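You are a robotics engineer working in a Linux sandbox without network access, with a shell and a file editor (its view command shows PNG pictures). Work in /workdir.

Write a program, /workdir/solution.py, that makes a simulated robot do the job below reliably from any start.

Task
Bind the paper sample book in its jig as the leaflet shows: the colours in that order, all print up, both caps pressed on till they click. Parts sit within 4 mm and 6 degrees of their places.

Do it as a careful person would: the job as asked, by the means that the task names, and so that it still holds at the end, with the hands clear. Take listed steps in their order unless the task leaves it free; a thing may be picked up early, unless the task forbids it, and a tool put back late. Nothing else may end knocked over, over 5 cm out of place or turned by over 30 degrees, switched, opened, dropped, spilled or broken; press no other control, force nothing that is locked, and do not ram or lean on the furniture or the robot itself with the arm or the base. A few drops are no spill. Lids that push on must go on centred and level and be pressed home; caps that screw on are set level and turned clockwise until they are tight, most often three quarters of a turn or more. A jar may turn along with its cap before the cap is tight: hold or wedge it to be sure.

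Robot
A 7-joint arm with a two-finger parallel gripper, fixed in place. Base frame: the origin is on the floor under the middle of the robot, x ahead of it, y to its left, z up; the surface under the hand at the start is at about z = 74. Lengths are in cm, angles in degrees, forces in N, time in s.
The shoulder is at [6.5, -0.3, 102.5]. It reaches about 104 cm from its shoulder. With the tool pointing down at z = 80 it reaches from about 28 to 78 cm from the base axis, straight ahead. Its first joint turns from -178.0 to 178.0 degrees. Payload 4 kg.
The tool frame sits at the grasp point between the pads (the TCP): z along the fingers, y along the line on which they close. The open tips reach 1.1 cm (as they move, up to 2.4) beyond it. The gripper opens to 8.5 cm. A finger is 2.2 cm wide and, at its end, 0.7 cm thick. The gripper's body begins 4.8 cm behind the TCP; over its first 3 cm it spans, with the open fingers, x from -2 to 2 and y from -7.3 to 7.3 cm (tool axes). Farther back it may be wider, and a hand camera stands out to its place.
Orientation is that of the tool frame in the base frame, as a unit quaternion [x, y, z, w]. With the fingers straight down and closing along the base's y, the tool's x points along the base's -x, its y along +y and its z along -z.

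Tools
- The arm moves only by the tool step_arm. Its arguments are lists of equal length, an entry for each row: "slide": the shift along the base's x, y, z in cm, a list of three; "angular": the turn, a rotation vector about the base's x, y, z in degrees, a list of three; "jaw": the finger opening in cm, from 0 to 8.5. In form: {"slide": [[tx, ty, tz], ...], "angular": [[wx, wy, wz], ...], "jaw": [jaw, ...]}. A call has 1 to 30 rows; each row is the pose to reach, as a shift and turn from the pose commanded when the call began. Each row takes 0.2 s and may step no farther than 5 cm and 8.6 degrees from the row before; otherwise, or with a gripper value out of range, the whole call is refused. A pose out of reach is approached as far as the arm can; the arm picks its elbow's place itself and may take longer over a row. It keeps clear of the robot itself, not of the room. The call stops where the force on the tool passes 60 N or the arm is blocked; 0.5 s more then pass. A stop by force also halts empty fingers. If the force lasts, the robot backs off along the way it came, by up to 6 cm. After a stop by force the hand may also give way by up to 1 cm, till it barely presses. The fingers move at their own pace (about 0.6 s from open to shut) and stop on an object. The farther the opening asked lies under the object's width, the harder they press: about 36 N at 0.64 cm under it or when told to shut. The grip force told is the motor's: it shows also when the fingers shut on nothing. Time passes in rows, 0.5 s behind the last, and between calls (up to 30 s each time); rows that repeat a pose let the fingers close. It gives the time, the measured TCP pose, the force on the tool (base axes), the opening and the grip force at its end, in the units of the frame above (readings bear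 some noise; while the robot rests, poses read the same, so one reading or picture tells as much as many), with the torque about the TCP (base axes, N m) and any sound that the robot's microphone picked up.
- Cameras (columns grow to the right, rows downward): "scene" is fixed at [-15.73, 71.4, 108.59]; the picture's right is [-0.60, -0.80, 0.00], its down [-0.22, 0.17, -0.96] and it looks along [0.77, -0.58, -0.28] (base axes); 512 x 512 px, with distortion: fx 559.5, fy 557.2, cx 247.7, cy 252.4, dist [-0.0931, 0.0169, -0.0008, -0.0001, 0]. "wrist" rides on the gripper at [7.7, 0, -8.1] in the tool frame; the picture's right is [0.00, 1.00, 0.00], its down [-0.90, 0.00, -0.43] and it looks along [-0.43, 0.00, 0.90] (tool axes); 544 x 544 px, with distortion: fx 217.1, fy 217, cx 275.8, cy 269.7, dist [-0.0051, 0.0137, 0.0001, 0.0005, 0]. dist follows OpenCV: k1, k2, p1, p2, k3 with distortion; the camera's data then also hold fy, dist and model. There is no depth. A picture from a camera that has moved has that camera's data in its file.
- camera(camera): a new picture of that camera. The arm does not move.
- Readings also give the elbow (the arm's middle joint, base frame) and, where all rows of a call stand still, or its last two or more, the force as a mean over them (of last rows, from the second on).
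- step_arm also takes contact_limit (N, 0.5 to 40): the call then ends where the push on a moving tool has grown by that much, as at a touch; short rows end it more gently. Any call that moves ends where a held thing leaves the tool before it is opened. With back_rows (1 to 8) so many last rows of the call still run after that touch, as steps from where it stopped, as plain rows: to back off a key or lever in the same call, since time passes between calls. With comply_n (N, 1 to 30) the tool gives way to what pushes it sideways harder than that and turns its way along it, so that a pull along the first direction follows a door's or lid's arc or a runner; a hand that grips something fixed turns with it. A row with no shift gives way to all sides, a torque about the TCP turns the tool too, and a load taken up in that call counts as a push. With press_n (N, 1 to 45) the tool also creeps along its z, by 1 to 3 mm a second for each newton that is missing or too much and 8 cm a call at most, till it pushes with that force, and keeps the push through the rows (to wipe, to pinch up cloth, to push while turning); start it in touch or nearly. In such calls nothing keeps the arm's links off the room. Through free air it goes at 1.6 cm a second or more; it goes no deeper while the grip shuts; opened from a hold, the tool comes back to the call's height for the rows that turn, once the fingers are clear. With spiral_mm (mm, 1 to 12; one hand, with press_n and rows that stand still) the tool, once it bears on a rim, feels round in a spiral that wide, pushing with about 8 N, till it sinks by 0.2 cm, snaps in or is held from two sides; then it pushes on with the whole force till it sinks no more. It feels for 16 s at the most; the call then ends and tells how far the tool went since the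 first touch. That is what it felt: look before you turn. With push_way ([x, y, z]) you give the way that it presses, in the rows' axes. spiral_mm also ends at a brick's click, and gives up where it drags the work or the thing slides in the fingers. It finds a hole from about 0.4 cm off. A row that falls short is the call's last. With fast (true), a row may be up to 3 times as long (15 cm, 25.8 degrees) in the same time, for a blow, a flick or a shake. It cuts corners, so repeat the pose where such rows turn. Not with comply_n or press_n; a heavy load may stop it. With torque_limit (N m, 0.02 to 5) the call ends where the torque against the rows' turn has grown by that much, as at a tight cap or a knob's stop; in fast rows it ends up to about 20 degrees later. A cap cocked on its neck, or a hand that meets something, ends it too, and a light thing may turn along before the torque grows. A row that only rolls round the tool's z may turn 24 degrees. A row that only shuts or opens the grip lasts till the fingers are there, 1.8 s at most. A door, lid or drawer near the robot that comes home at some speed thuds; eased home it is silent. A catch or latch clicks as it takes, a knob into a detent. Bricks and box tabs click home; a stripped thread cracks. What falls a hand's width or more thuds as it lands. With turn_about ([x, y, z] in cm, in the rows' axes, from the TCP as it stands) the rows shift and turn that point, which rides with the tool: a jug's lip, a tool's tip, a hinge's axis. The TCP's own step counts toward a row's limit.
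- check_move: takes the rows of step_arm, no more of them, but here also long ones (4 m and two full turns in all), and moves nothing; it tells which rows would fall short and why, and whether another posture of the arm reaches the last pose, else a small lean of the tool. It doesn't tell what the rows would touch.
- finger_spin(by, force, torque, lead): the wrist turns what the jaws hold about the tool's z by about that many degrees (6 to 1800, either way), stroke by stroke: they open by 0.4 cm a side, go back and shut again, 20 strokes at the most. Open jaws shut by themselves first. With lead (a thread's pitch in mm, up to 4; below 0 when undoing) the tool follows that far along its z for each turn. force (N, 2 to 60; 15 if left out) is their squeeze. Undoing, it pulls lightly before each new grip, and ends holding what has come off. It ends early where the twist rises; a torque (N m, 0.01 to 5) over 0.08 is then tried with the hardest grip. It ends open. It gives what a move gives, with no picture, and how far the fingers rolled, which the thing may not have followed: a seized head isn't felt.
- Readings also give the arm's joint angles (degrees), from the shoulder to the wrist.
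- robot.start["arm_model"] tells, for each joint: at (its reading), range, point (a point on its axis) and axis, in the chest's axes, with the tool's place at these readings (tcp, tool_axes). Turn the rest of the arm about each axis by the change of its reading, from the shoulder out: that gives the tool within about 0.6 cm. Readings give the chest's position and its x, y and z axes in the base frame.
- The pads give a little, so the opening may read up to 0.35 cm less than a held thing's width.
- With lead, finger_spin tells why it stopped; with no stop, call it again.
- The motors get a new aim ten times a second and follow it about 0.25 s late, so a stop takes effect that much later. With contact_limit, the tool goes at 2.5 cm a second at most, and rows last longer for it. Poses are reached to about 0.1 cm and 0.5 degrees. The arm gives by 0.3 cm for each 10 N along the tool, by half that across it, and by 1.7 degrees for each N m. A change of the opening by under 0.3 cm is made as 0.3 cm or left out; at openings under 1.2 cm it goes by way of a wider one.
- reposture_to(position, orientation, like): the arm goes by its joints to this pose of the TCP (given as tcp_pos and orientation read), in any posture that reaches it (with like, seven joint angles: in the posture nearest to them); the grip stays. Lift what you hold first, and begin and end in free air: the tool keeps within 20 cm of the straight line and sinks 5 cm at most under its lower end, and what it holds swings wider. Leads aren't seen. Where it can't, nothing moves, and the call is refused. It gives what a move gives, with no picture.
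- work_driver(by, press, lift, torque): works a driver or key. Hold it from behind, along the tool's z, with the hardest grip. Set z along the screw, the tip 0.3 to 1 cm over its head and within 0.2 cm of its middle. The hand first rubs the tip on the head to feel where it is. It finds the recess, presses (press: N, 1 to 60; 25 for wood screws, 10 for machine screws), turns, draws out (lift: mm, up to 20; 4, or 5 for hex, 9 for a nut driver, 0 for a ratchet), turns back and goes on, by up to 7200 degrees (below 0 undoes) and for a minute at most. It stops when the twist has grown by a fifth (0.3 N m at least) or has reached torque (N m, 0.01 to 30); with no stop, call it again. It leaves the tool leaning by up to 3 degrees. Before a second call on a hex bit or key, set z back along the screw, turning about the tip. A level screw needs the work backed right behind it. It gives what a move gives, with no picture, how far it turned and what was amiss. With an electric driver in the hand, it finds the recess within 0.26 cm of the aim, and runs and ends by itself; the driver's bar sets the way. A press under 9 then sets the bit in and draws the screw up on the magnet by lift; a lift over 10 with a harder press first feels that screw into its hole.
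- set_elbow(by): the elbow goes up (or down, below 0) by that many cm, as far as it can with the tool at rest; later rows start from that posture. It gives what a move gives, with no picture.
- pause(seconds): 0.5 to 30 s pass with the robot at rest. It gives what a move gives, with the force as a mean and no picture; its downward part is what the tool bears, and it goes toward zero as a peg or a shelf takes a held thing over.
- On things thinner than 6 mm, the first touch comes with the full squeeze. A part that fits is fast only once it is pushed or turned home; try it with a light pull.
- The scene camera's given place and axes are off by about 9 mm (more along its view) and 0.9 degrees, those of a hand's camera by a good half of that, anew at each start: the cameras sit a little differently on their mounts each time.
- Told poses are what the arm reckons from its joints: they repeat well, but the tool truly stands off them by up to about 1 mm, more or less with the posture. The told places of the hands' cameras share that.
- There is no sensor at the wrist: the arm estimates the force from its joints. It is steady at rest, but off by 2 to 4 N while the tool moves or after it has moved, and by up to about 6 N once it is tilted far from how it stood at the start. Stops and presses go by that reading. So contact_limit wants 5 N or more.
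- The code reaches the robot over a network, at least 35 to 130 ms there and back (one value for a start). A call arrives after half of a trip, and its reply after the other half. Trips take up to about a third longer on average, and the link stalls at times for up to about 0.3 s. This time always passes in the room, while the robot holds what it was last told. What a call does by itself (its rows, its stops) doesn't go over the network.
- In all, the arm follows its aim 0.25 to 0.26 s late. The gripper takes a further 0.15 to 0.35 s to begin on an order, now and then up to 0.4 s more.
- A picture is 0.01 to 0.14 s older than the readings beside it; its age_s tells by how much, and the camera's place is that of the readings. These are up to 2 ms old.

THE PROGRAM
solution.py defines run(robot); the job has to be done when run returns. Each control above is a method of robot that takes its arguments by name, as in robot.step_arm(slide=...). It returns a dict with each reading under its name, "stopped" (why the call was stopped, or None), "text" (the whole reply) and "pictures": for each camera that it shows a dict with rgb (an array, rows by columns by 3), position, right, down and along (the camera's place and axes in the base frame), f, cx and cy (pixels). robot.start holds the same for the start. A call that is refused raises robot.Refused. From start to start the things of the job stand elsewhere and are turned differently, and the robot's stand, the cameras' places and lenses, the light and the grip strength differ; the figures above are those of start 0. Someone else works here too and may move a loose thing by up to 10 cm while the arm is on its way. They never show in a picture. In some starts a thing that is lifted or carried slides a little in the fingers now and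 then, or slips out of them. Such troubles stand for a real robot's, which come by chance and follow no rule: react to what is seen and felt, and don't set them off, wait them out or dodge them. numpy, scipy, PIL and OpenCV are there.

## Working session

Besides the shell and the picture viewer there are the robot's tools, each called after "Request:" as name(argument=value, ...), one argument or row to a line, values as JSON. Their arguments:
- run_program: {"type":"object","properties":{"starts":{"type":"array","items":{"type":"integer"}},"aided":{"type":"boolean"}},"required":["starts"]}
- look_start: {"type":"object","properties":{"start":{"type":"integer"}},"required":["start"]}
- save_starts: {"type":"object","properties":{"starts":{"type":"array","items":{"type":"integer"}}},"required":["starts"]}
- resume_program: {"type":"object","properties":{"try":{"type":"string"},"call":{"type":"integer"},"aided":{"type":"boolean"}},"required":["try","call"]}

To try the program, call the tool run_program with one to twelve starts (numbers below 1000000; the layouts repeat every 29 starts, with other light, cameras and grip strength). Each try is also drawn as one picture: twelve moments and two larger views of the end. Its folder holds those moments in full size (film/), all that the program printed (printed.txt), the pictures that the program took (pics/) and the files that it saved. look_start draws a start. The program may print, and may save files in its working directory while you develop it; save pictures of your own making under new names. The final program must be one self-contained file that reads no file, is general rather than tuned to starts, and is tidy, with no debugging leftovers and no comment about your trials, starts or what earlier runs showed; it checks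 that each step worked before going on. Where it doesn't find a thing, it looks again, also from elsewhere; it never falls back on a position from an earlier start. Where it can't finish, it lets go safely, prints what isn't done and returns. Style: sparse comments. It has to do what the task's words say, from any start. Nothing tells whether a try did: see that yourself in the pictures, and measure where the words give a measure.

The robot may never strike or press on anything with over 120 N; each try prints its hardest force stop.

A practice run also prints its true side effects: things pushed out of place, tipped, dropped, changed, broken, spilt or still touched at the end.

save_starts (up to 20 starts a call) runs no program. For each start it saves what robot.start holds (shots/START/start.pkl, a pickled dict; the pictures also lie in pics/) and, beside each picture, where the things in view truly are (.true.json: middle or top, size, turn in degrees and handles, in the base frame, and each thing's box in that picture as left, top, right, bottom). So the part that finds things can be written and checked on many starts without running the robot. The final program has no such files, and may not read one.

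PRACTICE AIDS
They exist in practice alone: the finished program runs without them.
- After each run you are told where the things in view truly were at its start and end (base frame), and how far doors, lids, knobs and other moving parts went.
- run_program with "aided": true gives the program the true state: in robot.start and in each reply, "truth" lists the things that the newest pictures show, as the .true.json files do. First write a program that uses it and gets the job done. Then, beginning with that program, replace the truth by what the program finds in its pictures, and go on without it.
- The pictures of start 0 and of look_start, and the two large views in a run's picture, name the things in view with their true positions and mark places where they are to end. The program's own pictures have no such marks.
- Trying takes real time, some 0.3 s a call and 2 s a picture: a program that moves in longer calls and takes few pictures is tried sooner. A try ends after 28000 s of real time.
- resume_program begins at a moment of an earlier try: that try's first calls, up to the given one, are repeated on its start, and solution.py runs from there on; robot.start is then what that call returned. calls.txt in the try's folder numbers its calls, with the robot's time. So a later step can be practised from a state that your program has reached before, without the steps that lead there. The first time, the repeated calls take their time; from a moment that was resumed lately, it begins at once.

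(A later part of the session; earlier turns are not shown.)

```bash
cd /workdir && cat src/g_bench.py
```

```text
class Bench:
    """What is known about the things on the bench, and the looking that finds it out."""

    def __init__(self, arm):
        self.arm = arm
        self.floor = BENCH_Z
        self.tray = self.jig = None
        self.leaves = [Leaf(name) for name in LEAVES]
        self.posts = [Post('first post'), Post('second post')]
        self.caps = [Cap('first cap'), Cap('second cap')]
        self.parts = self.posts + self.leaves + self.caps
        self.slots, self.holders, self.obstacles = [], [], []

    @property
    def tray_z(self):
        return self.floor + TRAY.height

    @property
    def book_z(self):
        return self.jig[0][2] + sum(leaf.plate.height for leaf in self.leaves if leaf.fitted)

    @property
    def tip_z(self):
        return self.tray_z + JIG.height - SOCKET_DEPTH + POST_LENGTH

    @property
    def safe_z(self):
        """The height of the TCP at which the fingers pass over everything."""
        return self.tip_z + 4.2

    @property
    def tips(self):
        return np.array([at_height(post.pose[0], self.tip_z) for post in self.posts])

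    @property
    def leaflet(self):
        """The strip behind the tray in which the leaflet stands."""
        return spot(self.tray, 0, 36 * np.sign(self.tray[0] @ self.tray[1][:, 1]), LEAFLET_ZONE.height), self.tray[1]

    @property
    def blinds(self):
        """The jig and the book on it, as boxes."""
        if not self.jig:
            return []
        book = Plate(PAD.length, PAD.width, self.book_z - self.jig[0][2]), (at_height(self.jig[0], self.book_z), self.jig[1])
        return [(JIG, self.jig)] + [book] * self.leaves[0].fitted

    def look(self):
        return self.arm.look(self.blinds)

    def socket(self, number):
        return spot(self.jig, *HOLES[number])

    def boxes(self, but=None):
        """Everything that stands in the hand's way, as boxes."""
        boxes = [(Plate(400, 400, 1), (self.floor * UP, np.eye(3)))] + self.obstacles
        if self.tray:
            boxes += [(TRAY, self.tray), (LEAFLET_ZONE, self.leaflet)]
            boxes += [(RAIL, (spot(slot, x), slot[1])) for slot in self.slots for x in (-RAIL_X, RAIL_X)]
            boxes += [(HOLDER, (at_height(p, self.tray_z + HOLDER.height), self.tray[1])) for p in self.holders]
        if self.jig:
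            boxes.append((JIG, self.jig))
        for part in self.parts:
            if part.pose and part is not but:
                boxes += part.boxes()
        return boxes

    def free(self, tool, points, margin, but=None):
        """Whether points of the tool frame keep above the boxes, these widened by margin."""
        points = tool[0] + points @ tool[1].T
        points = points[points[:, 2] < self.floor + 30]
        for plate, (p, R) in self.boxes(but):
            x, y, z = ((points - p) @ R).T
            across = np.hypot(x, y) if plate.round else np.abs(y)
            if np.any((np.abs(x) < plate.length / 2 + margin) & (across < plate.width / 2 + margin) & (z < 0.04)):
                return False
        return True

    def ground(self, p):
        if self.jig and covers(JIG, self.jig, p):
            return self.book_z if covers(PAD, self.jig, p) else self.jig[0][2]
        return self.tray_z if covers(TRAY, self.tray, p) else self.floor

    def about_tray(self, p):
        """Whether p is where a loose part can get to: on or near the tray, short of the leaflet."""
        return covers(TRAY, self.tray, p, 12) and not covers(LEAFLET_ZONE, self.leaflet, p) and -0.5 < p[2] - self.floor < 14

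    def view_of(self, target, distance, swing=0.0, slant=0.0):
        """A picture of the target, slant degrees off the vertical and swung round from the robot's side."""
        arm, hand, options = self.arm, hand_points(8.5, 8.5), []
        around, blinds = circle(target, np.eye(3), 0.7, 8)[0], self.blinds
        for more, aside, farther in product((0, 10, -10, 20, -20, 30, -30, 45, -45, 60), (0, 20, -20, 40, -40, 70, -70, 110, -110), (0, 3, 7, 14)):
            yaw = arm.azimuth(target) + swing + aside
            camera = target - (distance + farther) * tool_axes(yaw, slant + more)[:, 2]
            cost = abs(more) / 15 + abs(aside) / 30 + abs(swing + aside) / 200 + farther / 4 + 6 * hidden(camera, around, blinds).mean()
            options.append((cost, grip_at(camera, tool_axes(yaw, slant + more + 10), CAMERA_AT)))
        for _, (p, R) in sorted(options, key=lambda option: option[0]):
            if self.free((p - 1.5 * UP, R), hand, 1.5) and arm.reaches(p, R, spare=0.5):
                arm.travel(p, R, self.safe_z, jaw=8.5)
                return self.look()
        raise Trouble('there is no place to look from')

    def view_facing(self, target, facing, distance, slant):
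        """A picture of the target from the side that it faces."""
        swing = wrap(yaw_of(facing) - self.arm.azimuth(target)) if facing[2] < 0.97 else 180
        return self.view_of(target, distance, *((swing, -slant) if abs(swing) < 80 else (wrap(swing + 180), slant)))

    def views_of(self, target, distance):
        return [self.view_of(target, distance, swing, slant) for swing, slant in ((-70, 28), (0, 5), (70, 28))]

    def ring(self, radius, height, tilt, azimuths):
        views = []
        for azimuth in azimuths:
            camera = at_height(self.arm.kinematics.shoulder + radius * heading(azimuth), self.floor + height)
            self.arm.travel(*grip_at(camera, tool_axes(azimuth, tilt), CAMERA_AT), self.safe_z, jaw=8.5)
            views.append(self.look())
        return views

    def sweep(self):
        return self.ring(46, 40, 26, (65, 45, 25, 5, -15)) + self.ring(40, 36, 18, (-5, 20, 45, 70))

    def far_sweep(self):
        return self.ring(62, 32, 42, (-14, -2, 10, 26, 42, 58))

    def leaves_in(self, view, rough=False):
        rails = self.tray_z + RAIL.height
        ahead = view.p + 1.2 * (view.p[2] - rails) * at_height(view.R[:, 2] + 0.25 * view.tool[1][:, 0], 0)
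        return find_leaves(view, at_height(ahead, rails), min(1.1 * (view.p[2] - rails) + 4, 42), rough)

    def survey(self):
        overview = self.sweep()
        views = overview + self.calibrate_camera(overview)
        self.place_leaves(views)
        if not all(leaf.sure for leaf in self.leaves):
            far = self.far_sweep()
            overview, views = overview + far, views + far
            self.place_leaves(views)
        self.place_tray()
        jigs = agreed([pose for pose in (find_jig(view, self.tray[0] + JIG.height * UP, 26) for view in views) if pose])
        self.jig = jigs[0] if jigs else None
        posts, caps = list(self.posts), list(self.caps)
        for p in self.brass_in(overview, self.tray[0], 56):
            if posts and has_shaft(views, level(at_height(p, self.tray_z))):
                posts.pop(0).pose = at_height(p, self.tray_z), np.eye(3)
                self.holders.append(p)
            elif caps:
                caps.pop(0).pose = at_height(p, self.ground(p) + CAP_HEIGHT / 2), np.eye(3)

    def calibrate_camera(self, overview):
        """Looks at the nearest leaves from all round and corrects the camera's data. Returns those views."""
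        sightings = [self.leaves_in(view, rough=True) for view in overview]
        groups = [agreed([found[name] for found in sightings if name in found]) for name in LEAVES]
        places = [poses[0][0] for poses in groups if len(poses) > 1]
        if not places:
            raise Trouble('no leaves are in sight')
        centre = min(places, key=lambda p: sum(min(gap(p, other), 20) for other in places) + 2 * abs(gap(p, UP) - 56))
        centre = at_height(centre, self.tray_z + RAIL.height + PAD.height)
        views = [self.view_of(centre, *aim) for aim in ((22, -145, -10), (24, -90, 25), (34, -60, -5), (22, -70, -30), (22, 0, -30),
                                                        (22, 0, 25), (22, 70, -10), (24, 90, 25), (22, 145, -10), (34, 145, -5))]
        for rough in (True, True, False):
            self.arm.lens, rails = calibrate(overview + views, [self.leaves_in(view, rough) for view in overview + views])
        self.floor = rails - RAIL.height - TRAY.height
        return views

    def place_leaves(self, views):
        sightings = [self.leaves_in(view) for view in views]
        for leaf in self.leaves:
            poses = agreed([found[leaf.name] for found in sightings if leaf.name in found])
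            if len(poses) > 1:
                showing = [view for view, found in zip(views, sightings) if any(found.get(leaf.name) is pose for pose in poses)]
                middle = min(poses, key=lambda a: sum(gap(a[0], b[0]) for b in poses))
                leaf.pose, leaf.sure = leaf.fit(showing, middle, LEVEL, (3, 1.5))[0], True

    def place_tray(self):
        """The leaves' slots fill the tray from end to end and from side to side."""
        self.slots = [(leaf.pose[0] - leaf.plate.height * UP, leaf.pose[1]) for leaf in self.leaves if leaf.pose]
        R = min((R for _, R in self.slots), key=lambda R: sum(angle_between(R[:, 0], other[:, 0]) for _, other in self.slots))
        local = np.array([p for p, _ in self.slots]) @ R
        self.tray = at_height(R @ (local.min(0) + local.max(0)) / 2, self.tray_z), R

    def brass_in(self, views, centre, radius):
        """Small brass things on and about the tray, apart from the leaves, the jig and the leaflet."""
        taken = [(leaf.plate, leaf.pose) for leaf in self.leaves if leaf.sure and not leaf.fitted]
        taken += [(JIG, self.jig)] if self.jig and radius > 20 else []
        heights = [self.floor + 0.7, self.tray_z + 0.6]
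        if self.jig and radius < 20 and gap(centre, self.jig[0]) < 12:
            heights += [self.jig[0][2] + 0.3, self.book_z + 0.6]
        return [p for _, p in brass_spots(views, centre, radius, heights)
                if self.about_tray(p) and not any(covers(plate, pose, p, 0.4) for plate, pose in taken)]

    def track_jig(self, views, sigma=(0.3, 0.3, 1e-3, 1e-2, 1e-2, 1), span=4):
        """Measures the jig anew and tells whether it showed. A wide search alone may end on the book's edges."""
        fits = [fit_plate(views, JIG, self.jig, sigma, spans, holes=not self.leaves[0].fitted) for spans in ((2, 1.5), (span, span / 2, 1.5))]
        pose, share = max(fits, key=lambda found: found[1])
        print('jig share' if len(views) > 1 else 'jig', pose[0] - self.jig[0], np.round([f[1] for f in fits], 2))
        if share > 0.35:
            self.jig = pose
        return share > 0.35

    def locate_jig(self):
        """Measures the jig from close by, after a search if it is not where it was. Returns the close views."""
        for _ in range(3):
            if self.jig:
                views = self.views_of(at_height(spot(self.jig, 3), self.book_z), 23)
                if self.track_jig(views, (0.5, 0.5, 1e-3 if self.leaves[0].fitted else 0.05, 1e-2, 1e-2, 4), 6):
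                    return views
            views = self.views_of(self.tray[0], 36)
            jigs = agreed([pose for pose in (find_jig(view, self.tray[0] + JIG.height * UP, 32) for view in views) if pose])
            self.jig = jigs[0] if jigs else self.jig
        raise Trouble('the jig is not to be found')

    def check_sockets(self, views):
        """Looks which of the sockets hold a post."""
        for number, post in enumerate(self.posts):
            foot = self.socket(number) - SOCKET_DEPTH * UP
            pose, share = fit_pose(views, shaft_outline, level(foot), (0.06, 0.06, 1e-3, 2, 2, 1e-2), (4, 2, 1.5),
                                   channel=by_hue_first, bloom=0.3)
            print('socket', number, round(share, 2), pose[0] - foot, spot(pose, z=POST_LENGTH) - foot, has_shaft(views, pose))
            if share > 0.5 and has_shaft(views, pose) and max(gap(foot, spot(pose, z=z)) for z in (0, POST_LENGTH)) < 0.35:
                post.pose, post.sure, post.fitted = pose, True, True
            elif post.fitted:
                post.sure = post.fitted = False

    def locate(self, part):
        """Finds a part and measures how it lies: first where it was last, then all over the bench."""
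        measure = {Leaf: self.measure_leaf, Post: self.measure_post, Cap: self.measure_cap}[type(part)]
        part.hint, part.pose, part.sure = part.pose or part.hint or self.tray, None, False
        for place in self.places_for(part, at_height(part.hint[0], self.ground(part.hint[0]) + 0.6)):
            pose = measure(part, place)
            if pose:
                for twin in self.posts + self.caps:
                    if type(twin) is type(part) and twin.pose and gap(twin.pose[0], pose[0]) < 1.2:
                        twin.pose, twin.hint = None, part.hint
                part.pose, part.sure = pose, True
                return
        raise Trouble(f'the {part.name} is not to be found')

    def places_for(self, part, last):
        yield last
        if isinstance(part, Leaf):
            for view in self.sweep() + self.far_sweep():
                pose = self.leaves_in(view).get(part.name)
                if pose and self.about_tray(pose[0]):
                    yield pose[0]
            return
        for views, centre, radius in ((lambda: self.views_of(last, 27), last, 18), (self.sweep, self.tray[0], 56)):
            yield from self.unclaimed(self.brass_in(views(), centre, radius))[:4]

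    def unclaimed(self, places):
        known = [part.pose[0] for part in self.posts + self.caps if part.pose and part.sure]
        return [p for p in places if all(gap(p, other) > 1.2 for other in known)]

    def measure_leaf(self, leaf, place):
        views = self.views_of(place, 30)
        flat = [level(at_height(place, z + 0.6)) for z in (self.tray_z, self.tray_z + 1.4, self.book_z)]
        pose, share = find_leaf(views, leaf.name, flat, 24)
        if share < 0.75 and leaf.tint is not None:
            middle = pose[0] if share > 0.4 else place
            slopes = [turn(tilt * heading(yaw)) for tilt in (18, 36, 54, 70) for yaw in range(0, 360, 30)]
            leaning = [(at_height(middle, self.tray_z + 4) + offset * R[:, 2], R) for R in slopes for offset in range(-4, 9, 3)]
            pose, share = max((pose, share), find_leaf(views, leaf.name, leaning, 15), key=lambda found: found[1])
        print('leaf share', leaf.name, round(share, 2), pose and pose[0], pose and pose[1][:, 2])
        if share < 0.5 or not self.about_tray(pose[0]):
            return None
        views.append(self.view_facing(pose[0], pose[1][:, 2], 22, 0.8 * angle_between(pose[1][:, 2], UP)))
        starts = [oriented(views, leaf.name, (spot(pose, x, y), pose[1]))[0] for x in np.linspace(-1.5, 1.5, 7) for y in (-0.6, 0, 0.6)]
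        pose = max((leaf.fit(views, start, (0.5, 0.5, 0.5, 4, 4, 3), (3, 2, 1.5)) for start in starts), key=lambda found: found[1])[0]
        share = leaf.fit(views[-1:], pose, leaf.sway, (2, 1.5))[1]
        print('verified', round(share, 2), name_leaf(views[-1], pose))
        return pose if share > 0.62 and shows_leaf(views[-1], leaf.name, pose) else None

    def measure_post(self, post, place):
        views = self.views_of(place + 2 * UP, 22)
        fits = [(None, 0.0)]
        for head in sorted(self.unclaimed(self.brass_in(views, place, 9))[:4], key=lambda p: gap(p, place)):
            socket = self.jig[0][2] - SOCKET_DEPTH if covers(JIG, self.jig, head) else self.ground(head)
            for z in {self.ground(head), socket}:
                fits.append(post.fit(views, level(at_height(head, z)), (0.3, 0.3, 0.03, 1, 1, 1e-2), (5, 3, 2, 1.5)))
            for z in self.tray_z + np.array([-0.4, HEAD_RADIUS, 1.5, 2.2, 3.0]):
                axis = unit(shaft_from(views, at_height(head, z)) - 0.07 * UP)
                pose = at_height(head, z) - 0.3 * axis, frame_along(axis)
                for _ in range(2):
                    pose, share = post.fit(views, pose, (0.5, 0.5, 0.5, 8, 8, 1e-2), (8, 5, 3, 2, 1.5))
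                fits.append((pose, share))
            fits = [(pose, share) for pose, share in fits
                    if pose is None or (self.unclaimed([pose[0]]) and (share > 0.7 or has_shaft(views, pose)))]
            if max(share for _, share in fits) > 0.75:
                break
        pose, share = max(fits, key=lambda found: found[1])
        print('post shares', np.round([f[1] for f in fits], 2), pose and pose[0], pose and pose[1][:, 2])
        if share < 0.5:
            return None
        head, tip = pose[0], spot(pose, z=POST_LENGTH)
        resting = at_height(head, self.ground(head) + HEAD_RADIUS + 0.05), at_height(tip, self.ground(head) + POST_RADIUS)
        if abs(resting[0] - head)[2] < 0.3 and abs(resting[1] - tip)[2] < 0.45:
            frame = resting[0], np.eye(3)
            pose = post.fit(views, (resting[0], frame_along(unit(resting[1] - resting[0]))), (0.3, 0.3, 0.01, 0.1, 0.1, 3), (3, 2, 1.5), frame=frame)[0]
        return pose

    def measure_cap(self, cap, place):
        views = self.views_of(place, 15)
        spots = self.unclaimed(self.brass_in(views, place, 6))
        if not spots:
            return None
        centre = min(spots, key=lambda p: gap(p, place))
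        if gap(centre, place) > 2:
            views = self.views_of(centre, 15)
        axes = [UP, -UP] + [heading(yaw) for yaw in range(0, 360, 30)]
        for again in (True, False):
            fits = [cap.fit(views, (centre, frame_along(axis)), (0.4, 0.4, 0.4, 6, 6, 1e-2), (5, 3, 2, 1.5, 1.5)) for axis in axes]
            (centre, R), share = max(fits, key=lambda found: found[1])
            print('cap shares', np.round([f[1] for f in fits], 2), centre, R[:, 2])
            if not (again and 0.5 < share < 0.75):
                break
            views = self.views_of(centre, 15)
        if share < 0.62:
            return None
        lying = abs(R[2, 2]) < 0.7
        axis = unit(at_height(R[:, 2], 0)) if lying else UP
        resting = self.ground(centre) + (CAP_RADIUS if lying else CAP_HEIGHT / 2)
        flat = abs(centre[2] - resting) < 0.4
        pose = (at_height(centre, resting), frame_along(axis)) if flat else (centre, R)
        darkness = [self.bore_darkness(views, pose, end) if lying or end * pose[1][2, 2] > 0 else 0.15 for end in (1, -1)]
        if darkness[0] > darkness[1]:
            pose = pose[0], pose[1] @ turn([180, 0, 0])
        frame = pose[0], np.eye(3)
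        pose, share = cap.fit(views, pose, (0.2, 0.2, 0.02, 0.3, 0.3, 6) if flat else (0.2, 0.2, 0.2, 6, 6, 6), (3, 2, 1.5, 1.5), frame=frame)
        print('bore', darkness, flat, pose[0], pose[1][:, 2], share)
        return pose

    def bore_darkness(self, views, pose, end):
        """How much darker than its rim the middle of a cap's end is. Adds a view where none shows it aslant."""
        centre, facing = spot(pose, z=end * CAP_HEIGHT / 2), end * pose[1][:, 2]

        def aslant(view):
            return 15 < angle_between(view.p - centre, facing) < 69 and not view.hides(centre)

        if not any(map(aslant, views)):
            views.append(self.view_facing(centre, facing, 16, 45))
        return np.mean([bore_contrast(view, centre, pose[1]) for view in filter(aslant, views)] or [0.1])
```

```bash
cd /workdir && wc src/h_job.py && head -c 28000 src/h_job.py
```

```text
  629  3532 32199 src/h_job.py


def tilt_for(held):
    """The tool's tilt that stands the held part's z axis upright."""
    axis = held[1][:, 2]
    return np.degrees(np.arctan2(axis[0], -axis[2]))


def rings(*radii):
    """Level offsets to try one after another, the nearest first."""
    return [np.zeros(3)] + [r * heading(yaw) for n, r in enumerate(radii) for yaw in range(0, 360, 60 // (n + 1))]


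class Binder:
    def __init__(self, robot):
        self.arm = Arm(robot)
        self.bench = Bench(self.arm)
        self.part = self.last_held = self.held = self.taken_at = None

    # Handling that all parts share. held is the pose of the part in the tool frame.

    def choose(self, part, options, usable=None):
        """The cheapest of the (cost, tool pose) options that is clear and in reach, and the opening for it."""
        ways = [(0, 0.5, part.openings[0]), (1, 0.3, part.openings[1]), (3, 0.1, part.openings[1])]
        ways += [(9, -0.15, part.openings[1])] * part.in_hand
        ways = [(*way, hand_points(way[2], part.width)) for way in ways]
        options = [(cost, tool, np.linalg.norm(self.arm.wrist(*tool)) - REACH) for cost, tool in options]
        options = [(cost + 2 * max(stretch + 1.3, 0) + way[0], tool, way) for cost, tool, stretch in options if stretch < 0.5 for way in ways]
        for _, tool, (_, margin, opening, hand) in sorted(options, key=lambda option: option[0]):
            above = self.arm.drawn_in(at_height(tool[0], self.bench.safe_z + 1), tool[1]), tool[1]
            if (self.bench.free(tool, hand, margin, but=part) and all(self.arm.reaches(*pose) for pose in (tool, raised(tool, 1.5), above))
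                    and (usable is None or usable(compose(inverse(tool), part.pose)))):
                return tool, opening
        return None

    def pick(self, part, plan):
        """Takes the part as plan() says, looking at it again on the way down."""
        arm, bench = self.arm, self.bench
        for _ in range(3):
            choice, before = plan(), part.pose
            if not choice:
                raise Trouble(f'there is no way to grip the {part.name}')
            grip = part.firm(compose(inverse(before), choice[0]))
            way = before[1][:, 2] if isinstance(part, Leaf) else UP
            arm.travel(choice[0][0] + 7 * way, choice[0][1], bench.safe_z, jaw=choice[1])
            self.confirm(part, (6, 3, 1.5))
            if gap(before[0], part.pose[0]) < 0.4:
                break
        clearance = way * (4 if isinstance(part, Post) else 2.5)
        p, R = compose(part.pose, grip)
        arm.move(p + clearance, R)
        self.confirm(part, (3, 1.5))
        p, R = compose(part.pose, grip)
        arm.move(p + clearance, R)
        arm.move(p, pace=0.5, contact_limit=8)
        if (arm.pose[0] - p) @ way > 0.25:
            bench.obstacles += [(Plate(0.5, 0.5, 0), (spot(arm.pose, 0, y, tip_reach(arm.opening)), np.eye(3)))
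                                for y in (-arm.opening / 2 - 0.35, arm.opening / 2 + 0.35)]
            raise Trouble(f'something is in the way of the fingers at the {part.name}')
        arm.grip(part.squeeze)
        if abs(arm.opening - part.width) > 0.4:
            arm.grip(choice[1])
            raise Trouble(f'the fingers missed the {part.name}')
        self.part, self.taken_at, part.in_hand = part, part.pose, True
        self.held = part.gripped(compose(inverse(arm.pose), part.pose))
        arm.rise(arm.p[2] + 2, pace=1)

    def confirm(self, part, spans):
        """Measures the part in a new picture."""
        view = self.bench.look()
        if isinstance(part, Cap) and view.hides(circle(part.pose[0], view.R, 0.5)[0]).any():
            return
        pose, share = part.fit([view], part.pose, part.sway, spans)
        print('confirm', part.name, pose[0], pose[0] - part.pose[0], turn_of(pose[1] @ part.pose[1].T), round(share, 2))
        if share < part.least_share:
            raise Trouble(f'the {part.name} is not where it was')
        part.pose = pose
        if isinstance(part, Leaf) and part.tint is None:
            part.tint, part.contrast = tint_of(view, pose), print_contrast(view, pose)

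    def watch_held(self, view=None):
        """Measures how the part sits in the fingers."""
        part, view = self.part, view or self.bench.look()
        if abs(self.arm.opening - part.width) > 0.4:
            raise Trouble('it slipped out of the fingers')
        pivot = spot(view.tool, z=tip_reach(part.width) - 0.7), turn([0, 0, tool_yaw(view.tool[1])])
        local = compose(inverse(pivot), compose(view.tool, self.held))

        def refit(ahead, down, pitch):
            start = compose(pivot, compose((np.array([ahead, 0, -down]), turn([0, pitch, 0])), local))
            return part.fit([view], start, part.play, (4, 3, 2, 1.5, 1.5), frame=pivot)

        pose, share = refit(0, 0, 0)
        if share < 0.8 and part.slides:
            best = max((refit(*slide) for slide in part.slides), key=lambda found: found[1])
            print('  searched', round(share, 2), round(best[1], 2))
            pose, share = best if best[1] > share + 0.08 else (pose, share)
        held = compose(inverse(view.tool), pose)
        print('held', part.name, held[0], held[0] - self.held[0], turn_of(held[1] @ self.held[1].T), round(share, 2))
        if share > 0.45:
            self.held = held

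    def carry(self, tool, spare=0.0):
        """Travels to the tool pose, high enough for all of the held part to pass over the posts."""
        corners = self.held[0] + self.part.corners @ self.held[1].T
        hang = max(-(corners @ R[2]).min() for R in (self.arm.R, tool[1]))
        self.arm.travel(*tool, max(self.bench.safe_z, self.bench.tip_z + hang + 2) + spare)

    def feel_height(self, point, yaw, rest):
        """Sets the upright part down on the point, where its origin is then rest higher, to learn how deep it sits in the fingers."""
        arm = self.arm
        arm.move(*self.upright_at(point + (rest + 1.4) * UP, yaw))
        if not arm.touch(arm.p[2] - 2.4):
            raise Trouble(f'the {self.part.name} meets nothing beneath it')
        print('felt', compose(arm.pose, self.held)[0] - point - rest * UP)
        self.held = self.held[0] + (point[2] + rest - compose(arm.pose, self.held)[0][2]) * arm.pose[1][2], self.held[1]
        arm.rise(arm.p[2] + 0.3)

    def tool_for(self, pose):
        return compose(pose, inverse(self.held))

    def upright_at(self, point, yaw):
        """The tool pose that stands the held part upright with its origin at the point."""
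        return grip_at(point, tool_axes(yaw, tilt_for(self.held)), self.held[0])

    def stances(self, held, point):
        """(cost, tool pose) for the yaws at which the hand may stand a part upright at the point."""
        if not -40 < tilt_for(held) < 66:
            return []
        azimuth = self.arm.azimuth(point)
        tools = [(swing, grip_at(point, tool_axes(azimuth + swing, tilt_for(held)), held[0])) for swing in range(-165, 181, 15)]
        return [(abs(swing) / 120, tool) for swing, tool in tools if self.arm.within(*raised(tool, 3), spare=0.2 if self.part else 1)]

    def clear_of_tray(self, tool, part):
        return raised(tool, max(self.bench.tray_z + 0.1 - fingertip_z(tool, part.width), 0))

    def let_go(self):
        part, self.last_held, self.part = self.part, self.part, None
        part.pose, part.in_hand = compose(self.arm.pose, self.held), False

    def release(self, opening):
        self.let_go()
        self.arm.grip(opening)
        self.arm.rise(self.arm.p[2] + 3, pace=1)

    def set_down(self, choice):
        """Sets the held post or cap down at the chosen tool pose and looks how it has come to lie."""
        arm, part = self.arm, self.part
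        if not choice:
            raise Trouble(f'there is no place to set the {part.name} down')
        self.carry(raised(choice[0], 1.5))
        arm.touch(choice[0][0][2] - 0.4)
        self.release(choice[1])
        self.bench.locate(part)

    def push_down(self, points, yaws, part, lowest):
        """Brings the shut fingertips down on one of the points, at one of the yaws, until they meet something. Tells at what height."""
        arm, hand = self.arm, hand_points(0, 0)
        options = [(abs(wrap(yaw - arm.azimuth(point))) / 120 + tilt / 5 + gap(point, points[0]), point,
                    grip_at(point, tool_axes(yaw, tilt), pad_middle(tilt, 0, 0))) for point in points for yaw in yaws for tilt in (0, 10, 20)]
        options = [(cost + 10 * (not self.bench.free(tool, hand, 0.1, but=part)), point, tool)
                   for cost, point, tool in options if arm.reaches(*raised(tool, 1.5))]
        if not options:
            raise Trouble(f'there is no way to press on the {part.name}')
        _, point, tool = min(options, key=lambda option: option[0])
        arm.travel(*raised(tool, 1.5), self.bench.safe_z + 0.6, jaw=0)
        arm.touch(tool[0][2] + lowest - point[2], pace=0.3, force=10)
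        return point[2] + arm.pose[0][2] - tool[0][2]

    def drag(self, part):
        """Draws a part that the fingers cannot get round towards open ground, with their tips on its top."""
        arm, bench = self.arm, self.bench
        ground, outward = min(bench.ground(part.pose[0]), bench.tray_z), heading(arm.azimuth(part.pose[0]))
        low, high = part.corners[0] - 1.2, part.corners[-1] + 1.2
        around = [at_height(spot(part.pose, *(low + (high - low) * shares)), ground + 0.5) for shares in product(np.linspace(0, 1, 4), repeat=3)]

        def crowding(way):
            places = [p + reach * way for p in around for reach in (1.5, 3, 5)]
            return 0.05 * way @ outward + np.mean([3 * (bench.ground(p) != ground) + (not bench.free(level(p), np.zeros((1, 3)), 0, but=part))
                                                   for p in places])

        way = min((heading(yaw) for yaw in range(0, 360, 30)), key=crowding)
        self.push_down([part.top + ahead * way for ahead in (0, 0.4)], range(0, 360, 30), part, ground)
        for stroke in range(3 if isinstance(part, Leaf) else 1):
            if stroke:
                arm.rise(arm.p[2] + 0.6)
                arm.touch(arm.p[2] - 3, force=8)
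            arm.move(arm.p - 0.25 * UP)
            arm.move(arm.p + 1.8 * way, pace=0.4)
        arm.rise(bench.safe_z, pace=1.5)
        bench.locate(part)

    def free_up(self, part, plan):
        for _ in range(3):
            if not plan():
                self.drag(part)

    # Posts

    def post_stance(self, post, held, number):
        bench = self.bench
        line = yaw_of(bench.socket(0) - bench.socket(1))
        return self.choose(post, [(cost + 20 * (abs(np.cos(np.radians(tool_yaw(tool[1]) - line))) > 0.75), tool)
                                  for cost, tool in self.stances(held, bench.socket(number) - SOCKET_DEPTH * UP)])

    def post_parking(self, post, plan):
        """A tool pose that lays the held post on a free patch of the tray, from where plan() can take it."""
        arm, bench, held = self.arm, self.bench, self.held
        tilt = min(wrap(tilt_for(held) + np.array([93, -93])), key=abs)
        body = held[0] + np.outer(np.linspace(0, POST_LENGTH, 9), held[1][:, 2])
        options = []
        for p, swing in product(on_plate(bench.tray, np.linspace(-35, 35, 29), np.linspace(-12.5, 12.5, 11)), range(0, 360, 30)):
            tool = grip_at(p + (HEAD_RADIUS + 0.1) * UP, tool_axes(arm.azimuth(p) + swing, tilt), held[0])
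            cost = angle_between(tool[1] @ held[1][:, 2], -heading(arm.azimuth(p))) / 40 + abs(gap(p, arm.kinematics.shoulder) - 64) / 8
            if cost < 4 and arm.within(*tool) and covers(TRAY, bench.tray, spot(tool, *body[-1]), -2.5) and bench.free(raised(tool, -0.2), body, 2, but=post):
                options.append((cost, tool))
        for _, tool in sorted(options, key=lambda option: option[0])[:100]:
            choice, post.pose = self.choose(post, [(0, self.clear_of_tray(tool, post))]), compose(tool, held)
            if choice and plan():
                return choice
        return None

    def set_post(self, post):
        arm, bench, number = self.arm, self.bench, self.bench.posts.index(post)

        def plan():
            return self.choose(post, post.grips(arm.azimuth(post.pose[0]), (62, 55, 69, -30, -37)),
                               lambda held: self.post_stance(post, held, number))

        def any_grip():
            return self.choose(post, post.grips(arm.azimuth(post.pose[0]), (0, 15, 30, -15, 45, -30, 58)))

        if not post.standing:
            self.free_up(post, any_grip)
        if not post.standing and not plan():
            self.pick(post, any_grip)
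            self.set_down(self.post_parking(post, plan))
        self.pick(post, plan)
        choice = self.post_stance(post, self.held, number)
        if not choice:
            raise Trouble('there is no way to stand the post in its socket')
        yaw, opening = tool_yaw(choice[0][1]), choice[1]
        beside = min((spot(bench.jig, HOLE_X + x, HOLES[number, 1] + y) for x, y in ((-2, 0), (2, 0))), key=lambda p: p @ heading(yaw))
        self.carry(self.upright_at(beside + 2 * UP, yaw))
        view = bench.look()
        self.watch_held(view)
        bench.track_jig([view])
        self.feel_height(beside, yaw, 0)
        view = bench.look()
        self.watch_held(view)
        bench.track_jig([view])
        for offset in rings(0.09, 0.18):
            tool = self.upright_at(bench.socket(number) + offset + 0.25 * UP, yaw)
            arm.rise(tool[0][2])
            arm.settle(*tool, self.held[0])
            arm.touch(tool[0][2] - SOCKET_DEPTH - 0.7, pace=0.15)
            print('insert', offset, arm.pose[0][2] - tool[0][2] + 0.25)
            if arm.pose[0][2] < tool[0][2] - SOCKET_DEPTH - 0.05:
                break
        else:
            raise Trouble('the post does not go into its socket')
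        self.release(opening)
        bench.check_sockets(bench.locate_jig())
        if not post.fitted:
            raise Trouble('the post does not stand in its socket')

    def track_tips(self, view, radius=0.35):
        """Measures where the posts' tips are. Tells which of them showed."""
        found = [find_tip(view, tip, radius) for tip in self.bench.tips]
        for post, tip in zip(self.bench.posts, found):
            if tip is not None:
                post.pose = tip - POST_LENGTH * UP, np.eye(3)
        return [tip is not None for tip in found]

    # Leaves

    def over_posts(self, leaf, z):
        """The leaf's pose with its holes over the tips and its underside at z, as square to the jig as they allow."""
        tips = self.bench.tips
        yaw = yaw_of(tips[0] - tips[1]) - 90
        R = turn([0, 0, yaw + np.clip(wrap(yaw_of(self.bench.jig[1][:, 0]) - yaw), -1.5, 1.5)])
        return at_height(tips.mean(0) - HOLE_X * R[:, 0], z + leaf.plate.height), R

    def can_thread(self, leaf, held, spare):
        tools = [compose(self.over_posts(leaf, z), inverse(held)) for z in (self.bench.tip_z + 1.5, self.bench.book_z)]
        return all(self.arm.reaches(*tool, spare=spare) for tool in tools)

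    def lay_leaf(self, leaf):
        bench = self.bench

        def plan():
            return (self.choose(leaf, leaf.grips((0,), (0, 12, 24)), lambda held: self.can_thread(leaf, held, 1.5))
                    or self.choose(leaf, leaf.grips((0,), (0, 12, 24, 36)), lambda held: self.can_thread(leaf, held, 0.3)))

        if gap(spot(leaf.pose, HOLE_X), bench.tips.mean(0)) < 0.4 and leaf.pose[0][2] < bench.tip_z:
            return self.seat(leaf)
        for _ in range(3):
            if not self.face_down(leaf):
                break
            self.restage_leaf(leaf, flip=True)
        else:
            raise Trouble(f'the {leaf.name} leaf lies print down')
        if not plan():
            self.restage_leaf(leaf, flip=False)
        self.pick(leaf, plan)
        self.watch_held()
        self.thread(leaf)
        self.seat(leaf)

    def face_down(self, leaf):
        """Whether a leaf that has been in the hand no longer shows its print."""
        if leaf is not self.last_held:
            return False
        contrast = print_contrast(self.bench.view_of(leaf.pose[0], 17), leaf.pose)
        print('contrast', leaf.name, contrast, leaf.contrast)
        return contrast < 0.42 * leaf.contrast

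    def leaf_parking(self, leaf, held, flip):
        """A tool pose that lays the held leaf on a free pair of rails; to flip it, one that stands it past upright at their end."""
        bench = self.bench
        outline = on_plate(level(0.15 * UP), np.linspace(-7, 7, 15), np.linspace(-4.4, 4.4, 9))
        options = []
        for slot in bench.slots:
            if gap(slot[0], self.arm.kinematics.shoulder) > REACH - 4 or not bench.free(slot, outline, 0.2, but=leaf):
                continue
            for cost, way in enumerate((slot, reversed_pose(slot))):
                poses = [raised(way, leaf.plate.height + 0.1)]
                if flip:
                    poses = [(spot(way, -5.0 * end, 0, 6.1), way[1] @ turn([0, 105 * end, 0])) for end in (1, -1)]
                options += [(cost + gap(slot[0], bench.jig[0]) / 20 + 20 * drop, compose(raised(pose, drop), inverse(held)))
                            for pose in poses for drop in (0, 0.5, 1) if leaf.in_hand or not drop]
        return self.choose(leaf, [(cost, tool) for cost, tool in options if tool[1][2, 2] < -0.4])

    def restage_leaf(self, leaf, flip):
        """Takes the leaf in any way that reaches it and lays it down near the robot, turned over if asked and possible."""
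        def plan():
            grips = leaf.grips([way + skew for way in (180, 0) for skew in (0, 6, -6, 12, -12)], (15, 30, 40, 48, 55, 62))
            return self.choose(leaf, grips, lambda held: self.leaf_parking(leaf, leaf.gripped(held), flip))

        flip = flip and bool(plan())
        self.free_up(leaf, plan)
        self.pick(leaf, plan)
        self.watch_held()
        choice = self.leaf_parking(leaf, self.held, flip)
        if not choice:
            raise Trouble(f'there is no place to lay the {leaf.name} leaf down')
        pose = compose(choice[0], self.held)
        self.carry(self.tool_for(raised(pose, 2)), spare=2.5)
        self.watch_held()
        self.arm.move(*self.tool_for(raised(pose, 1)))
        self.arm.touch(self.arm.p[2] - 1.6)
        self.release(choice[1])
        leaf.pose = raised(pose, -0.1)
        if pose[0][2] > self.bench.tray_z + RAIL.height + leaf.plate.height + 0.4:
            self.bench.locate(leaf)

    def thread(self, leaf):
        """Brings the held leaf over the posts and down to the book."""
        arm, bench = self.arm, self.bench
        entered = bench.tip_z - leaf.plate.height - 0.1

        def lower(z, offset, **options):
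            now = spot(compose(arm.pose, self.held), HOLE_X)[2] - leaf.plate.height
            p, R = self.tool_for(self.over_posts(leaf, now))
            arm.settle(p + offset, R, spot(self.held, HOLE_X))
            arm.touch(arm.p[2] + z - now, **options)
            print('lower', z, offset, arm.pose[0][2] - (p[2] + z - now))
            return arm.pose[0][2] < p[2] + z - now + 0.15

        for attempt, offset in enumerate([np.zeros(3)] + rings(0.1)):
            pose = self.over_posts(leaf, bench.tip_z + 1.5)
            tool = self.tool_for((spot(pose, -2.4), pose[1]))
            if attempt:
                arm.rise(tool[0][2], pace=1)
                arm.move(arm.drawn_in(*tool), tool[1])
            else:
                self.carry(tool)
            view = bench.look()
            self.watch_held(view)
            bench.track_jig([view])
            if not all(self.track_tips(view)) and attempt > 1:
                raise Trouble('the posts are not where they were')
            arm.move(*self.tool_for(self.over_posts(leaf, bench.tip_z + 1.0)))
            arm.move(*self.tool_for(self.over_posts(leaf, bench.tip_z + 0.3)))
            through = lower(entered, offset, pace=0.15)
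            view = bench.look()
            self.watch_held(view)
            underside = spot(compose(arm.pose, self.held), HOLE_X)[2] - leaf.plate.height
            if through and underside < entered + 0.25:
                self.track_tips(view, 0.2)
                break
        else:
            raise Trouble(f'the {leaf.name} leaf does not go over the posts')
        overhang = underside - fingertip_z(arm.pose, leaf.width)
        astray = at_height(bench.jig[0] - self.over_posts(leaf, 0)[0], 0)
        for offset in [astray * min(1, 0.08 / np.linalg.norm(astray))] + rings(0.08):
            if lower(bench.book_z + max(overhang, 0) + 0.05, offset, pace=0.5, force=8):
                break
        self.release(leaf.openings[0])

    def hang(self, leaf, views):
        """How far above its place the leaf's holes are on the posts, or None if it is not on them."""
        bench = self.bench
        flat, fits = self.over_posts(leaf, bench.book_z), []
        for lift in np.arange(0, bench.tip_z - bench.book_z, 0.6):
            for pitch in {0, min(np.degrees(lift / 12.3), 12)}:
                R = flat[1] @ turn([0, -pitch, 0])
                fits.append(leaf.fit(views, (spot(flat, HOLE_X, 0, lift) - HOLE_X * R[:, 0], R), (0.1, 0.1, 0.3, 1, 3, 2), (3, 1.5)))
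        pose, share = max(fits, key=lambda found: found[1] + 0.1 * (found is fits[0]))
        print('hang', leaf.name, np.round([f[1] for f in fits], 2), spot(pose, HOLE_X) - spot(flat, HOLE_X), turn_of(pose[1] @ flat[1].T))
        uppermost = [leaf] + [other for other in bench.leaves if other.fitted][-1:]
        shown = [min(uppermost, key=lambda other: tint_distance(tint, other.tint)) for view in views for tint in border_tints(view, pose)]
        print('  shown', shown.count(leaf), len(shown))
        return spot(pose, HOLE_X)[2] - flat[0][2] if share > 0.64 and shown.count(leaf) > 0.84 * len(shown) else None

    def seat(self, leaf):
        """Makes sure that the leaf lies flat on the book, and pushes it down where it hangs on the posts."""
        arm, bench = self.arm, self.bench
        leaf.pose = self.over_posts(leaf, bench.book_z)
        arm.rise(bench.safe_z)
        lift = self.hang(leaf, [bench.look()])
        if lift is None:
            raise Trouble(f'the {leaf.name} leaf is not on the posts')
        if lift > 0.3:
            yaw, top = yaw_of(leaf.pose[1][:, 0]), leaf.pose[0][2]
            reached = self.push_down([at_height(spot(leaf.pose, HOLE_X - 1.8), bench.tip_z)], (yaw, yaw + 180), leaf, top - 0.5)
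            print('pushed', reached - top)
            arm.rise(bench.safe_z, pace=1)
            if reached > top + 0.3:
                raise Trouble(f'the {leaf.name} leaf does not go down the posts')
        leaf.fitted = True

    # Caps

    def cap_stance(self, cap, held, number):
        post = self.bench.posts[number]
        options = self.stances(held, at_height(post.pose[0], self.bench.tip_z + 0.05))
        pose, post.pose = post.pose, None
        choice = self.choose(cap, options)
        post.pose = pose
        return choice

    def cap_parking(self, cap, held, leans):
        """A tool pose that sets the held cap down between two rails, its axis at one of the leans from upright."""
        arm, bench = self.arm, self.bench
        options = []
        by_its_ends = abs(held[1][1, 2]) > 0.7
        for tilt in [0] if by_its_ends else [tilt for tilt in wrap(tilt_for(held) + np.array(leans)) if -40 < tilt < 65]:
            for p, R in bench.slots:
                for yaw in yaw_of(R[:, 0]) + np.arange(0, 360, 45):
                    tool = grip_at(at_height(p, bench.tray_z + CAP_RADIUS - 0.1), tool_axes(yaw, tilt), held[0])
                    dome_outward = max(tool[1] @ held[1][:, 2] @ heading(arm.azimuth(p)), 0)
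                    cost = abs(gap(p, arm.kinematics.shoulder) - 55) / 10 + abs(wrap(yaw - arm.azimuth(p))) / 90 + 2 * dome_outward
                    options.append((cost, self.clear_of_tray(tool, cap)))
        return self.choose(cap, options)

    def restage_cap(self, cap):
        """Turns the cap a quarter towards upright or, where the hand cannot, takes it to a better place."""
        def plan():
            grips = cap.grips(self.arm.azimuth(cap.pose[0]), tilts, any_way)
            return self.choose(cap, grips, lambda held: self.cap_parking(cap, held, leans))

        lean = 90 * round(angle_between(cap.pose[1][:, 2], UP) / 90)
        tilts, leans, any_way = (55, -35, 60, -30), (lean - 90, 90 - lean), False
        if not lean or not plan():
            tilts, leans, any_way = (0, 12, 24, 36, 48, 60, -15, -30), (lean, -lean), True
        if plan():
            self.pick(cap, plan)
            self.set_down(self.cap_parking(cap, self.held, leans))
        else:
            self.drag(cap)

    def fit_cap(self, cap):
        arm, bench, number = self.arm, self.bench, self.bench.caps.index(cap)

        def plan():
            return self.choose(cap, cap.grips(arm.azimuth(cap.pose[0]), (0, 12, 24, 36, 48)),
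                               lambda held: self.cap_stance(cap, held, number))

        if not self.on_post(cap):
            for _ in range(5):
                if cap.upright and plan():
                    break
                self.restage_cap(cap)
            self.pick(cap, plan)
            arm.clicked = False
            self.put_on(cap, number)
        self.press_home(cap)

    def on_post(self, cap):
        """Whether the cap, last seen at its post, sits on it."""
        tip = self.bench.tips[self.bench.caps.index(cap)]
        return np.linalg.norm(cap.pose[0] - tip) < 0.8

    def put_on(self, cap, number):
        """Slips the held cap over the end of the post and lets go of it."""
        arm, bench = self.arm, self.bench
        choice = self.cap_stance(cap, self.held, number)
        if not choice:
            raise Trouble('there is no way to bring the cap to its post')
        yaw, opening = tool_yaw(choice[0][1]), choice[1]
        tip = bench.tips[number]
        self.carry(self.upright_at(tip + 2.2 * UP - 1.2 * heading(yaw), yaw), spare=0.5)
        (seen, _), share = fit_pose([bench.look()], stub_outline, (tip - 0.2 * UP, np.eye(3)),
                                    (0.15, 0.15, 1e-3, 1e-2, 1e-2, 1e-2), (4, 2, 1.5), channel=by_hue_first)
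        print('stub', seen - tip, share)
        tip = at_height(seen, tip[2]) if share > 0.5 else tip
        aside = max((tip + 0.6 * heading(yaw + side) for side in (-90, 90)), key=lambda p: gap(p, bench.tips[1 - number]))
        self.feel_height(aside, yaw, CAP_HEIGHT / 2)
        self.watch_held()
        for offset in [np.zeros(3)] + rings(0.12, 0.24):
            tool = self.upright_at(tip + offset + (CAP_HEIGHT / 2 + 0.3) * UP, yaw)
            arm.rise(tool[0][2])
            arm.settle(*tool, self.held[0])
            arm.touch(arm.p[2] - 1.4, pace=0.15, force=9)
            print('cap on', compose(arm.pose, self.held)[0] - tip)
            if compose(arm.pose, self.held)[0][2] < bench.tip_z + 0.3:
                break
        else:
            raise Trouble('the cap does not go over the post')
        self.release(opening)
        cap.pose = tip, np.eye(3)
        self.confirm(cap, (4, 2, 1.5))

    def press_home(self, cap):
        arm, bench = self.arm, self.bench
        top = self.push_down([at_height(cap.pose[0], bench.tip_z + 0.7)], range(0, 360, 30), cap, bench.tip_z)
        print('cap top', top - bench.tip_z, arm.clicked)
        for force in (20, 30, 40, 40):
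            if not arm.clicked:
                arm.press(force)
                print('pressed', force, arm.clicked, arm.pose[0])
        arm.rise(bench.safe_z + 1, pace=1)
        if not arm.clicked:
            raise Trouble('the cap does not click')
        cap.fitted = True

    # The job

    def square_book(self):
        """Pressing on the caps may shear the pile: takes its top between the fingers and draws it back over the jig."""
       
```

```bash
cd /workdir && tail -c 4500 src/h_job.py; echo ------; cat dev_hook.py; echo ------; cat su.sh lf.sh ed.py; sed -n '/^def find_rectangles/,/^def on_plate/p' src/b_view.py
```

```text
nch.safe_z + 1, pace=1)
        if not arm.clicked:
            raise Trouble('the cap does not click')
        cap.fitted = True

    # The job

    def square_book(self):
        """Pressing on the caps may shear the pile: takes its top between the fingers and draws it back over the jig."""
        arm, bench, board = self.arm, self.bench, self.bench.leaves[-1]
        for tries_left in (2, 1, 0):
            view = bench.view_of(board.pose[0], 30)
            bench.track_jig([view])
            board.pose, share = fit_plate([view], BOARD, board.pose, LEVEL, (5, 3, 1.5), holes=False)
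            home = at_height(bench.jig[0], board.pose[0][2]), bench.jig[1]
            print('square', spot(inverse(home), *board.pose[0]), turn_of(board.pose[1] @ home[1].T), share)
            if share < 0.5:
                raise Trouble('the title board does not show on the book')
            if gap(home[0], board.pose[0]) < (0.18 if tries_left else 0.4):
                return
            grips = [(cost, raised(tool, -1)) for cost, tool in board.grips((0, 180), (0, 12, 24, 36))]
            tool = next((tool for _, tool in sorted(grips, key=lambda grip: grip[0]) if arm.reaches(*raised(tool, 4), spare=1)), None)
            if not tool or not tries_left:
                raise Trouble('the book does not sit square in the jig')
            arm.travel(*raised(tool, 4), bench.safe_z + 1, jaw=board.openings[0])
            if not arm.touch(tool[0][2], pace=0.5, force=8):
                arm.grip(board.squeeze)
                arm.settle(*compose(home, compose(inverse(board.pose), tool)), np.zeros(3))
                arm.grip(board.openings[0])
            arm.rise(bench.safe_z + 1, pace=1.5)

    def see_to(self, part):
        if not part.sure:
            self.bench.locate(part)
        {Post: self.set_post, Leaf: self.lay_leaf, Cap: self.fit_cap}[type(part)](part)

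    def in_place(self, part, views):
        """The pose of a leaf or cap that was lost from the hand, if it has come to sit on the posts."""
        bench = self.bench
        if part is not self.last_held:
            return None
        if isinstance(part, Leaf):
            lift = self.hang(part, views)
            return None if lift is None else self.over_posts(part, bench.book_z + lift)
        tip = bench.tips[bench.caps.index(part)]
        pose, share = part.fit(bench.views_of(tip, 15), level(tip), (0.1, 0.1, 0.2, 3, 3, 1e-2), (4, 2, 1.5))
        print('cap in place', pose[0] - tip, share)
        return pose if share > 0.65 else None

    def clear_hand(self):
        """Puts back what the fingers still hold and takes the hand out of the way."""
        arm, part = self.arm, self.part
        with suppress(Trouble):
            if part:
                arm.move(hold=2)
            if part and abs(arm.opening - part.width) < 0.4:
                tool = self.tool_for(self.taken_at)
                self.carry(raised(tool, 2), spare=2.5)
                arm.touch(tool[0][2] - 0.3)
                self.release(part.openings[1])
        if self.part:
            self.let_go()
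            arm.grip(part.openings[1])
        arm.withdraw(self.bench.safe_z + 1)

    def recover(self, part):
        """After a mishap the jig is looked at, and the part has to be found anew unless it sits there."""
        bench = self.bench
        self.clear_hand()
        part.hint, part.pose, part.sure = part.pose or part.hint, None, False
        views = bench.locate_jig()
        if not bench.leaves[0].fitted:
            bench.check_sockets(views)
        if not part.fitted and all(post.fitted for post in bench.posts):
            part.pose = self.in_place(part, views)
            part.sure = part.pose is not None

    def bind(self):
        bench = self.bench
        bench.survey()
        bench.locate_jig()
        failures, troubled = dict.fromkeys(bench.parts, 0), None
        while part := troubled or next((part for part in bench.parts if not part.fitted), None):
            try:
                if troubled:
                    self.recover(part)
                else:
                    self.see_to(part)
                    print('=== done', part.name)
                troubled = None
            except Trouble as trouble:
                say(f'{part.name}: {trouble}')
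                failures[part], troubled = failures[part] + 1, part
                if failures[part] == ATTEMPTS:
                    raise
        self.square_book()
        self.arm.withdraw(bench.safe_z + 8)
------


import pickle as _pickle, time as _time
np.set_printoptions(precision=2, suppress=True, linewidth=220)


_out = open('log.txt', 'w')
_print = print
def print(*a):
    _print(*a, file=_out, flush=True)
def say(*a):
    print(*a); _print(*a)


class Spy:
    def __init__(s, robot, verbose=True):
        s.r = robot; s.start = robot.start; s.Refused = robot.Refused; s.n = 0; s.calls = 0; s.last = robot.start; s.verbose = verbose; s.tag = ''
        s.job = None; s.inject = {}; s.drops = {}; s.most = 1; s.rng = np.random.default_rng(int(robot.start['pictures']['wrist']['rgb'].sum()) if 'wrist' in robot.start.get('pictures', {}) else 1)
    def __getattr__(s, name):
        f = getattr(s.r, name)
        def call(**kw):
            part = s.job.part if s.job else None
            n = len(kw.get('jaw', []))
            if (name == 'step_arm' and part and len(kw) == 3 and n > 3 and np.ptp(kw['slide'], axis=0).max() > 1.5 and s.drops.get(part.name, 0) < s.most
                    and s.rng.random() < s.inject.get(type(part).__name__, 0) * n / 20):
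                s.drops[part.name] = s.drops.get(part.name, 0) + 1
                k = int(s.rng.integers(1, n)); m = min(n, k + 3); jaw = kw['jaw'][0]
                f(slide=kw['slide'][:m], angular=kw['angular'][:m], jaw=[jaw] * k + [part.width + 1.0] * (m - k))
                L = dict(f(slide=[[0, 0, 0]] * 3, angular=[[0, 0, 0]] * 3, jaw=[jaw] * 3)); s.calls += 2
                L['stopped'] = 'INJECTED: the held thing left the tool'
            else:
                L = f(**kw); s.calls += 1
            if name == 'camera':
                s.n += 1
                R = {'pictures': {k: dict(v) for k, v in L['pictures'].items()}, 'truth': L.get('truth')}
                R['last'] = {k: v for k, v in s.last.items() if k not in ('pictures', 'truth')}
                _pickle.dump(R, open(f'snap_{s.n:03d}.pkl', 'wb'))
                if s.verbose: print(f'[{s.calls}] snap', s.n)
            elif 'tcp_pos' in L:
                s.last = L
                extra = [l for l in L['text'].split('\n') if not l.startswith(('t:', 'tcp', 'orient', 'contact_f', 'moment', 'gripper_w', 'grip_f', 'joint', 'elbow', 'chest', 'joints allow', 'mean force', 'stopped in'))]
                opt = {k: v for k, v in kw.items() if k not in ('slide', 'angular', 'jaw', 'position', 'orientation', 'like')}
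                Rm = Rotation.from_quat(L['orientation']).as_matrix()
                if s.verbose: print(f'[{s.calls}]', name[:4], opt or '', L['t'], L['tcp_pos'], 'yaw %.1f tilt %.1f' % (yaw_of(np.cross(UP, Rm[:, 1])), np.degrees(np.arcsin(Rm[2, 0]))), 'F', L['contact_force'], 'M', L['moment'], 'w', L['gripper_width'], L['grip_force'], 'q%d,%d' % tuple(L['joint angles'][4:6]), (L['stopped'] or '')[:90], extra or '')
            return L
        return call
------
#!/bin/bash
# su.sh 016 : one summary per run
for d in /workdir/runs/$1_*; do echo "## $(basename $d) calls $(wc -l < $d/calls.txt)"; grep -hE '^(first|second|grey|purple|blue|green|yellow|orange|red|pink|white|black)[a-z ]*: |^FAILED|^finished|Error' $d/printed.txt | cut -c1-150; done
#!/bin/bash
# lf.sh run 'from' nlines : log without plain moves
awk -v p="$2" 'f||index($0,p){f=1;print}' runs/$1/log.txt | awk '/^\[[0-9]+\] snap/{s=$3; next} /^\[[0-9]+\] step  /&&!/reach|heard|stopp/{next} /^  disc|^jig \[/{next} {if(s!=""){printf "s%s ", s; s=""}; print}' | head -${3:-60} | sed -E "s/ M \[[^]]*\]//; s/step //; s/stopped in row ([0-9]+): the force on the tool ch[^[]*/STOP \1 /; s/'contact_limit'/cl/; s/np.float[0-9]*//g" | cut -c1-${4:-190}
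def sub(f, a, b, n=1):
    f = f if '/' in f or f.endswith('.py') else [p for p in __import__('glob').glob('/workdir/src/' + f + '_*.py')][0]
    s = open(f).read()
    assert s.count(a) >= 1, (f, a)
    open(f, 'w').write(s.replace(a, b) if n == 0 else s.replace(a, b, n))
def between(f, a, b, new):
    f = [p for p in __import__('glob').glob('/workdir/src/' + f + '_*.py')][0]
    s = open(f).read(); i = s.index(a); j = s.index(b, i) if b else len(s)
    open(f, 'w').write(s[:i] + new + s[j:])
def find_rectangles(view, plate, plane, radius):
    """Poses in the plane at which all four sides of the plate's top lie on edges, the best first."""
    scale = 4
    places, colours, seen = view.chart(plane, radius, scale)
    smooth = cv2.GaussianBlur(np.log(colours + 25), (0, 0), 0.7)
    gx, gy = cv2.Sobel(smooth, -1, 1, 0) / 8, cv2.Sobel(smooth, -1, 0, 1) / 8
    diff, mixed = np.sum(gx * gx - gy * gy, -1) * seen, np.sum(2 * gx * gy, -1) * seen
    size = len(places)
    a, b = round(plate.length * scale / 2), round(plate.width * scale / 2)
    best, best_yaw = np.zeros((size, size), np.float32), np.zeros((size, size))
    for yaw in range(0, 180, 3):
        M = cv2.getRotationMatrix2D(((size - 1) / 2,) * 2, yaw, 1)
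        ends = cv2.warpAffine(diff * np.float32(np.cos(np.radians(2 * yaw)))
                              + mixed * np.float32(np.sin(np.radians(2 * yaw))), M, (size, size))
        sides = cv2.blur(cv2.dilate(np.clip(-ends, 0, 0.01) ** 0.5, np.ones((3, 1))), (2 * a - 1, 1))
        ends = cv2.blur(cv2.dilate(np.clip(ends, 0, 0.01) ** 0.5, np.ones((1, 3))), (1, 2 * b - 1))
        score = 10 * (np.roll(sides, b, 0) * np.roll(sides, -b, 0) * np.roll(ends, a, 1) * np.roll(ends, -a, 1)).clip(0) ** 0.25
        score = cv2.warpAffine(cv2.blur(score, (3, 3)), M, (size, size), flags=cv2.WARP_INVERSE_MAP | cv2.INTER_LINEAR)
        best_yaw[score > best] = yaw
        best = np.maximum(best, score)
    peaks = np.argwhere((best == cv2.dilate(best, np.ones((9, 9)))) & (best > 0.5))
    peaks = sorted(map(tuple, peaks), key=lambda ij: -best[ij])[:100]
    return [(places[ij], plane[1] @ turn([0, 0, best_yaw[ij]])) for ij in peaks]


def on_plate(pose, xs, ys):
```

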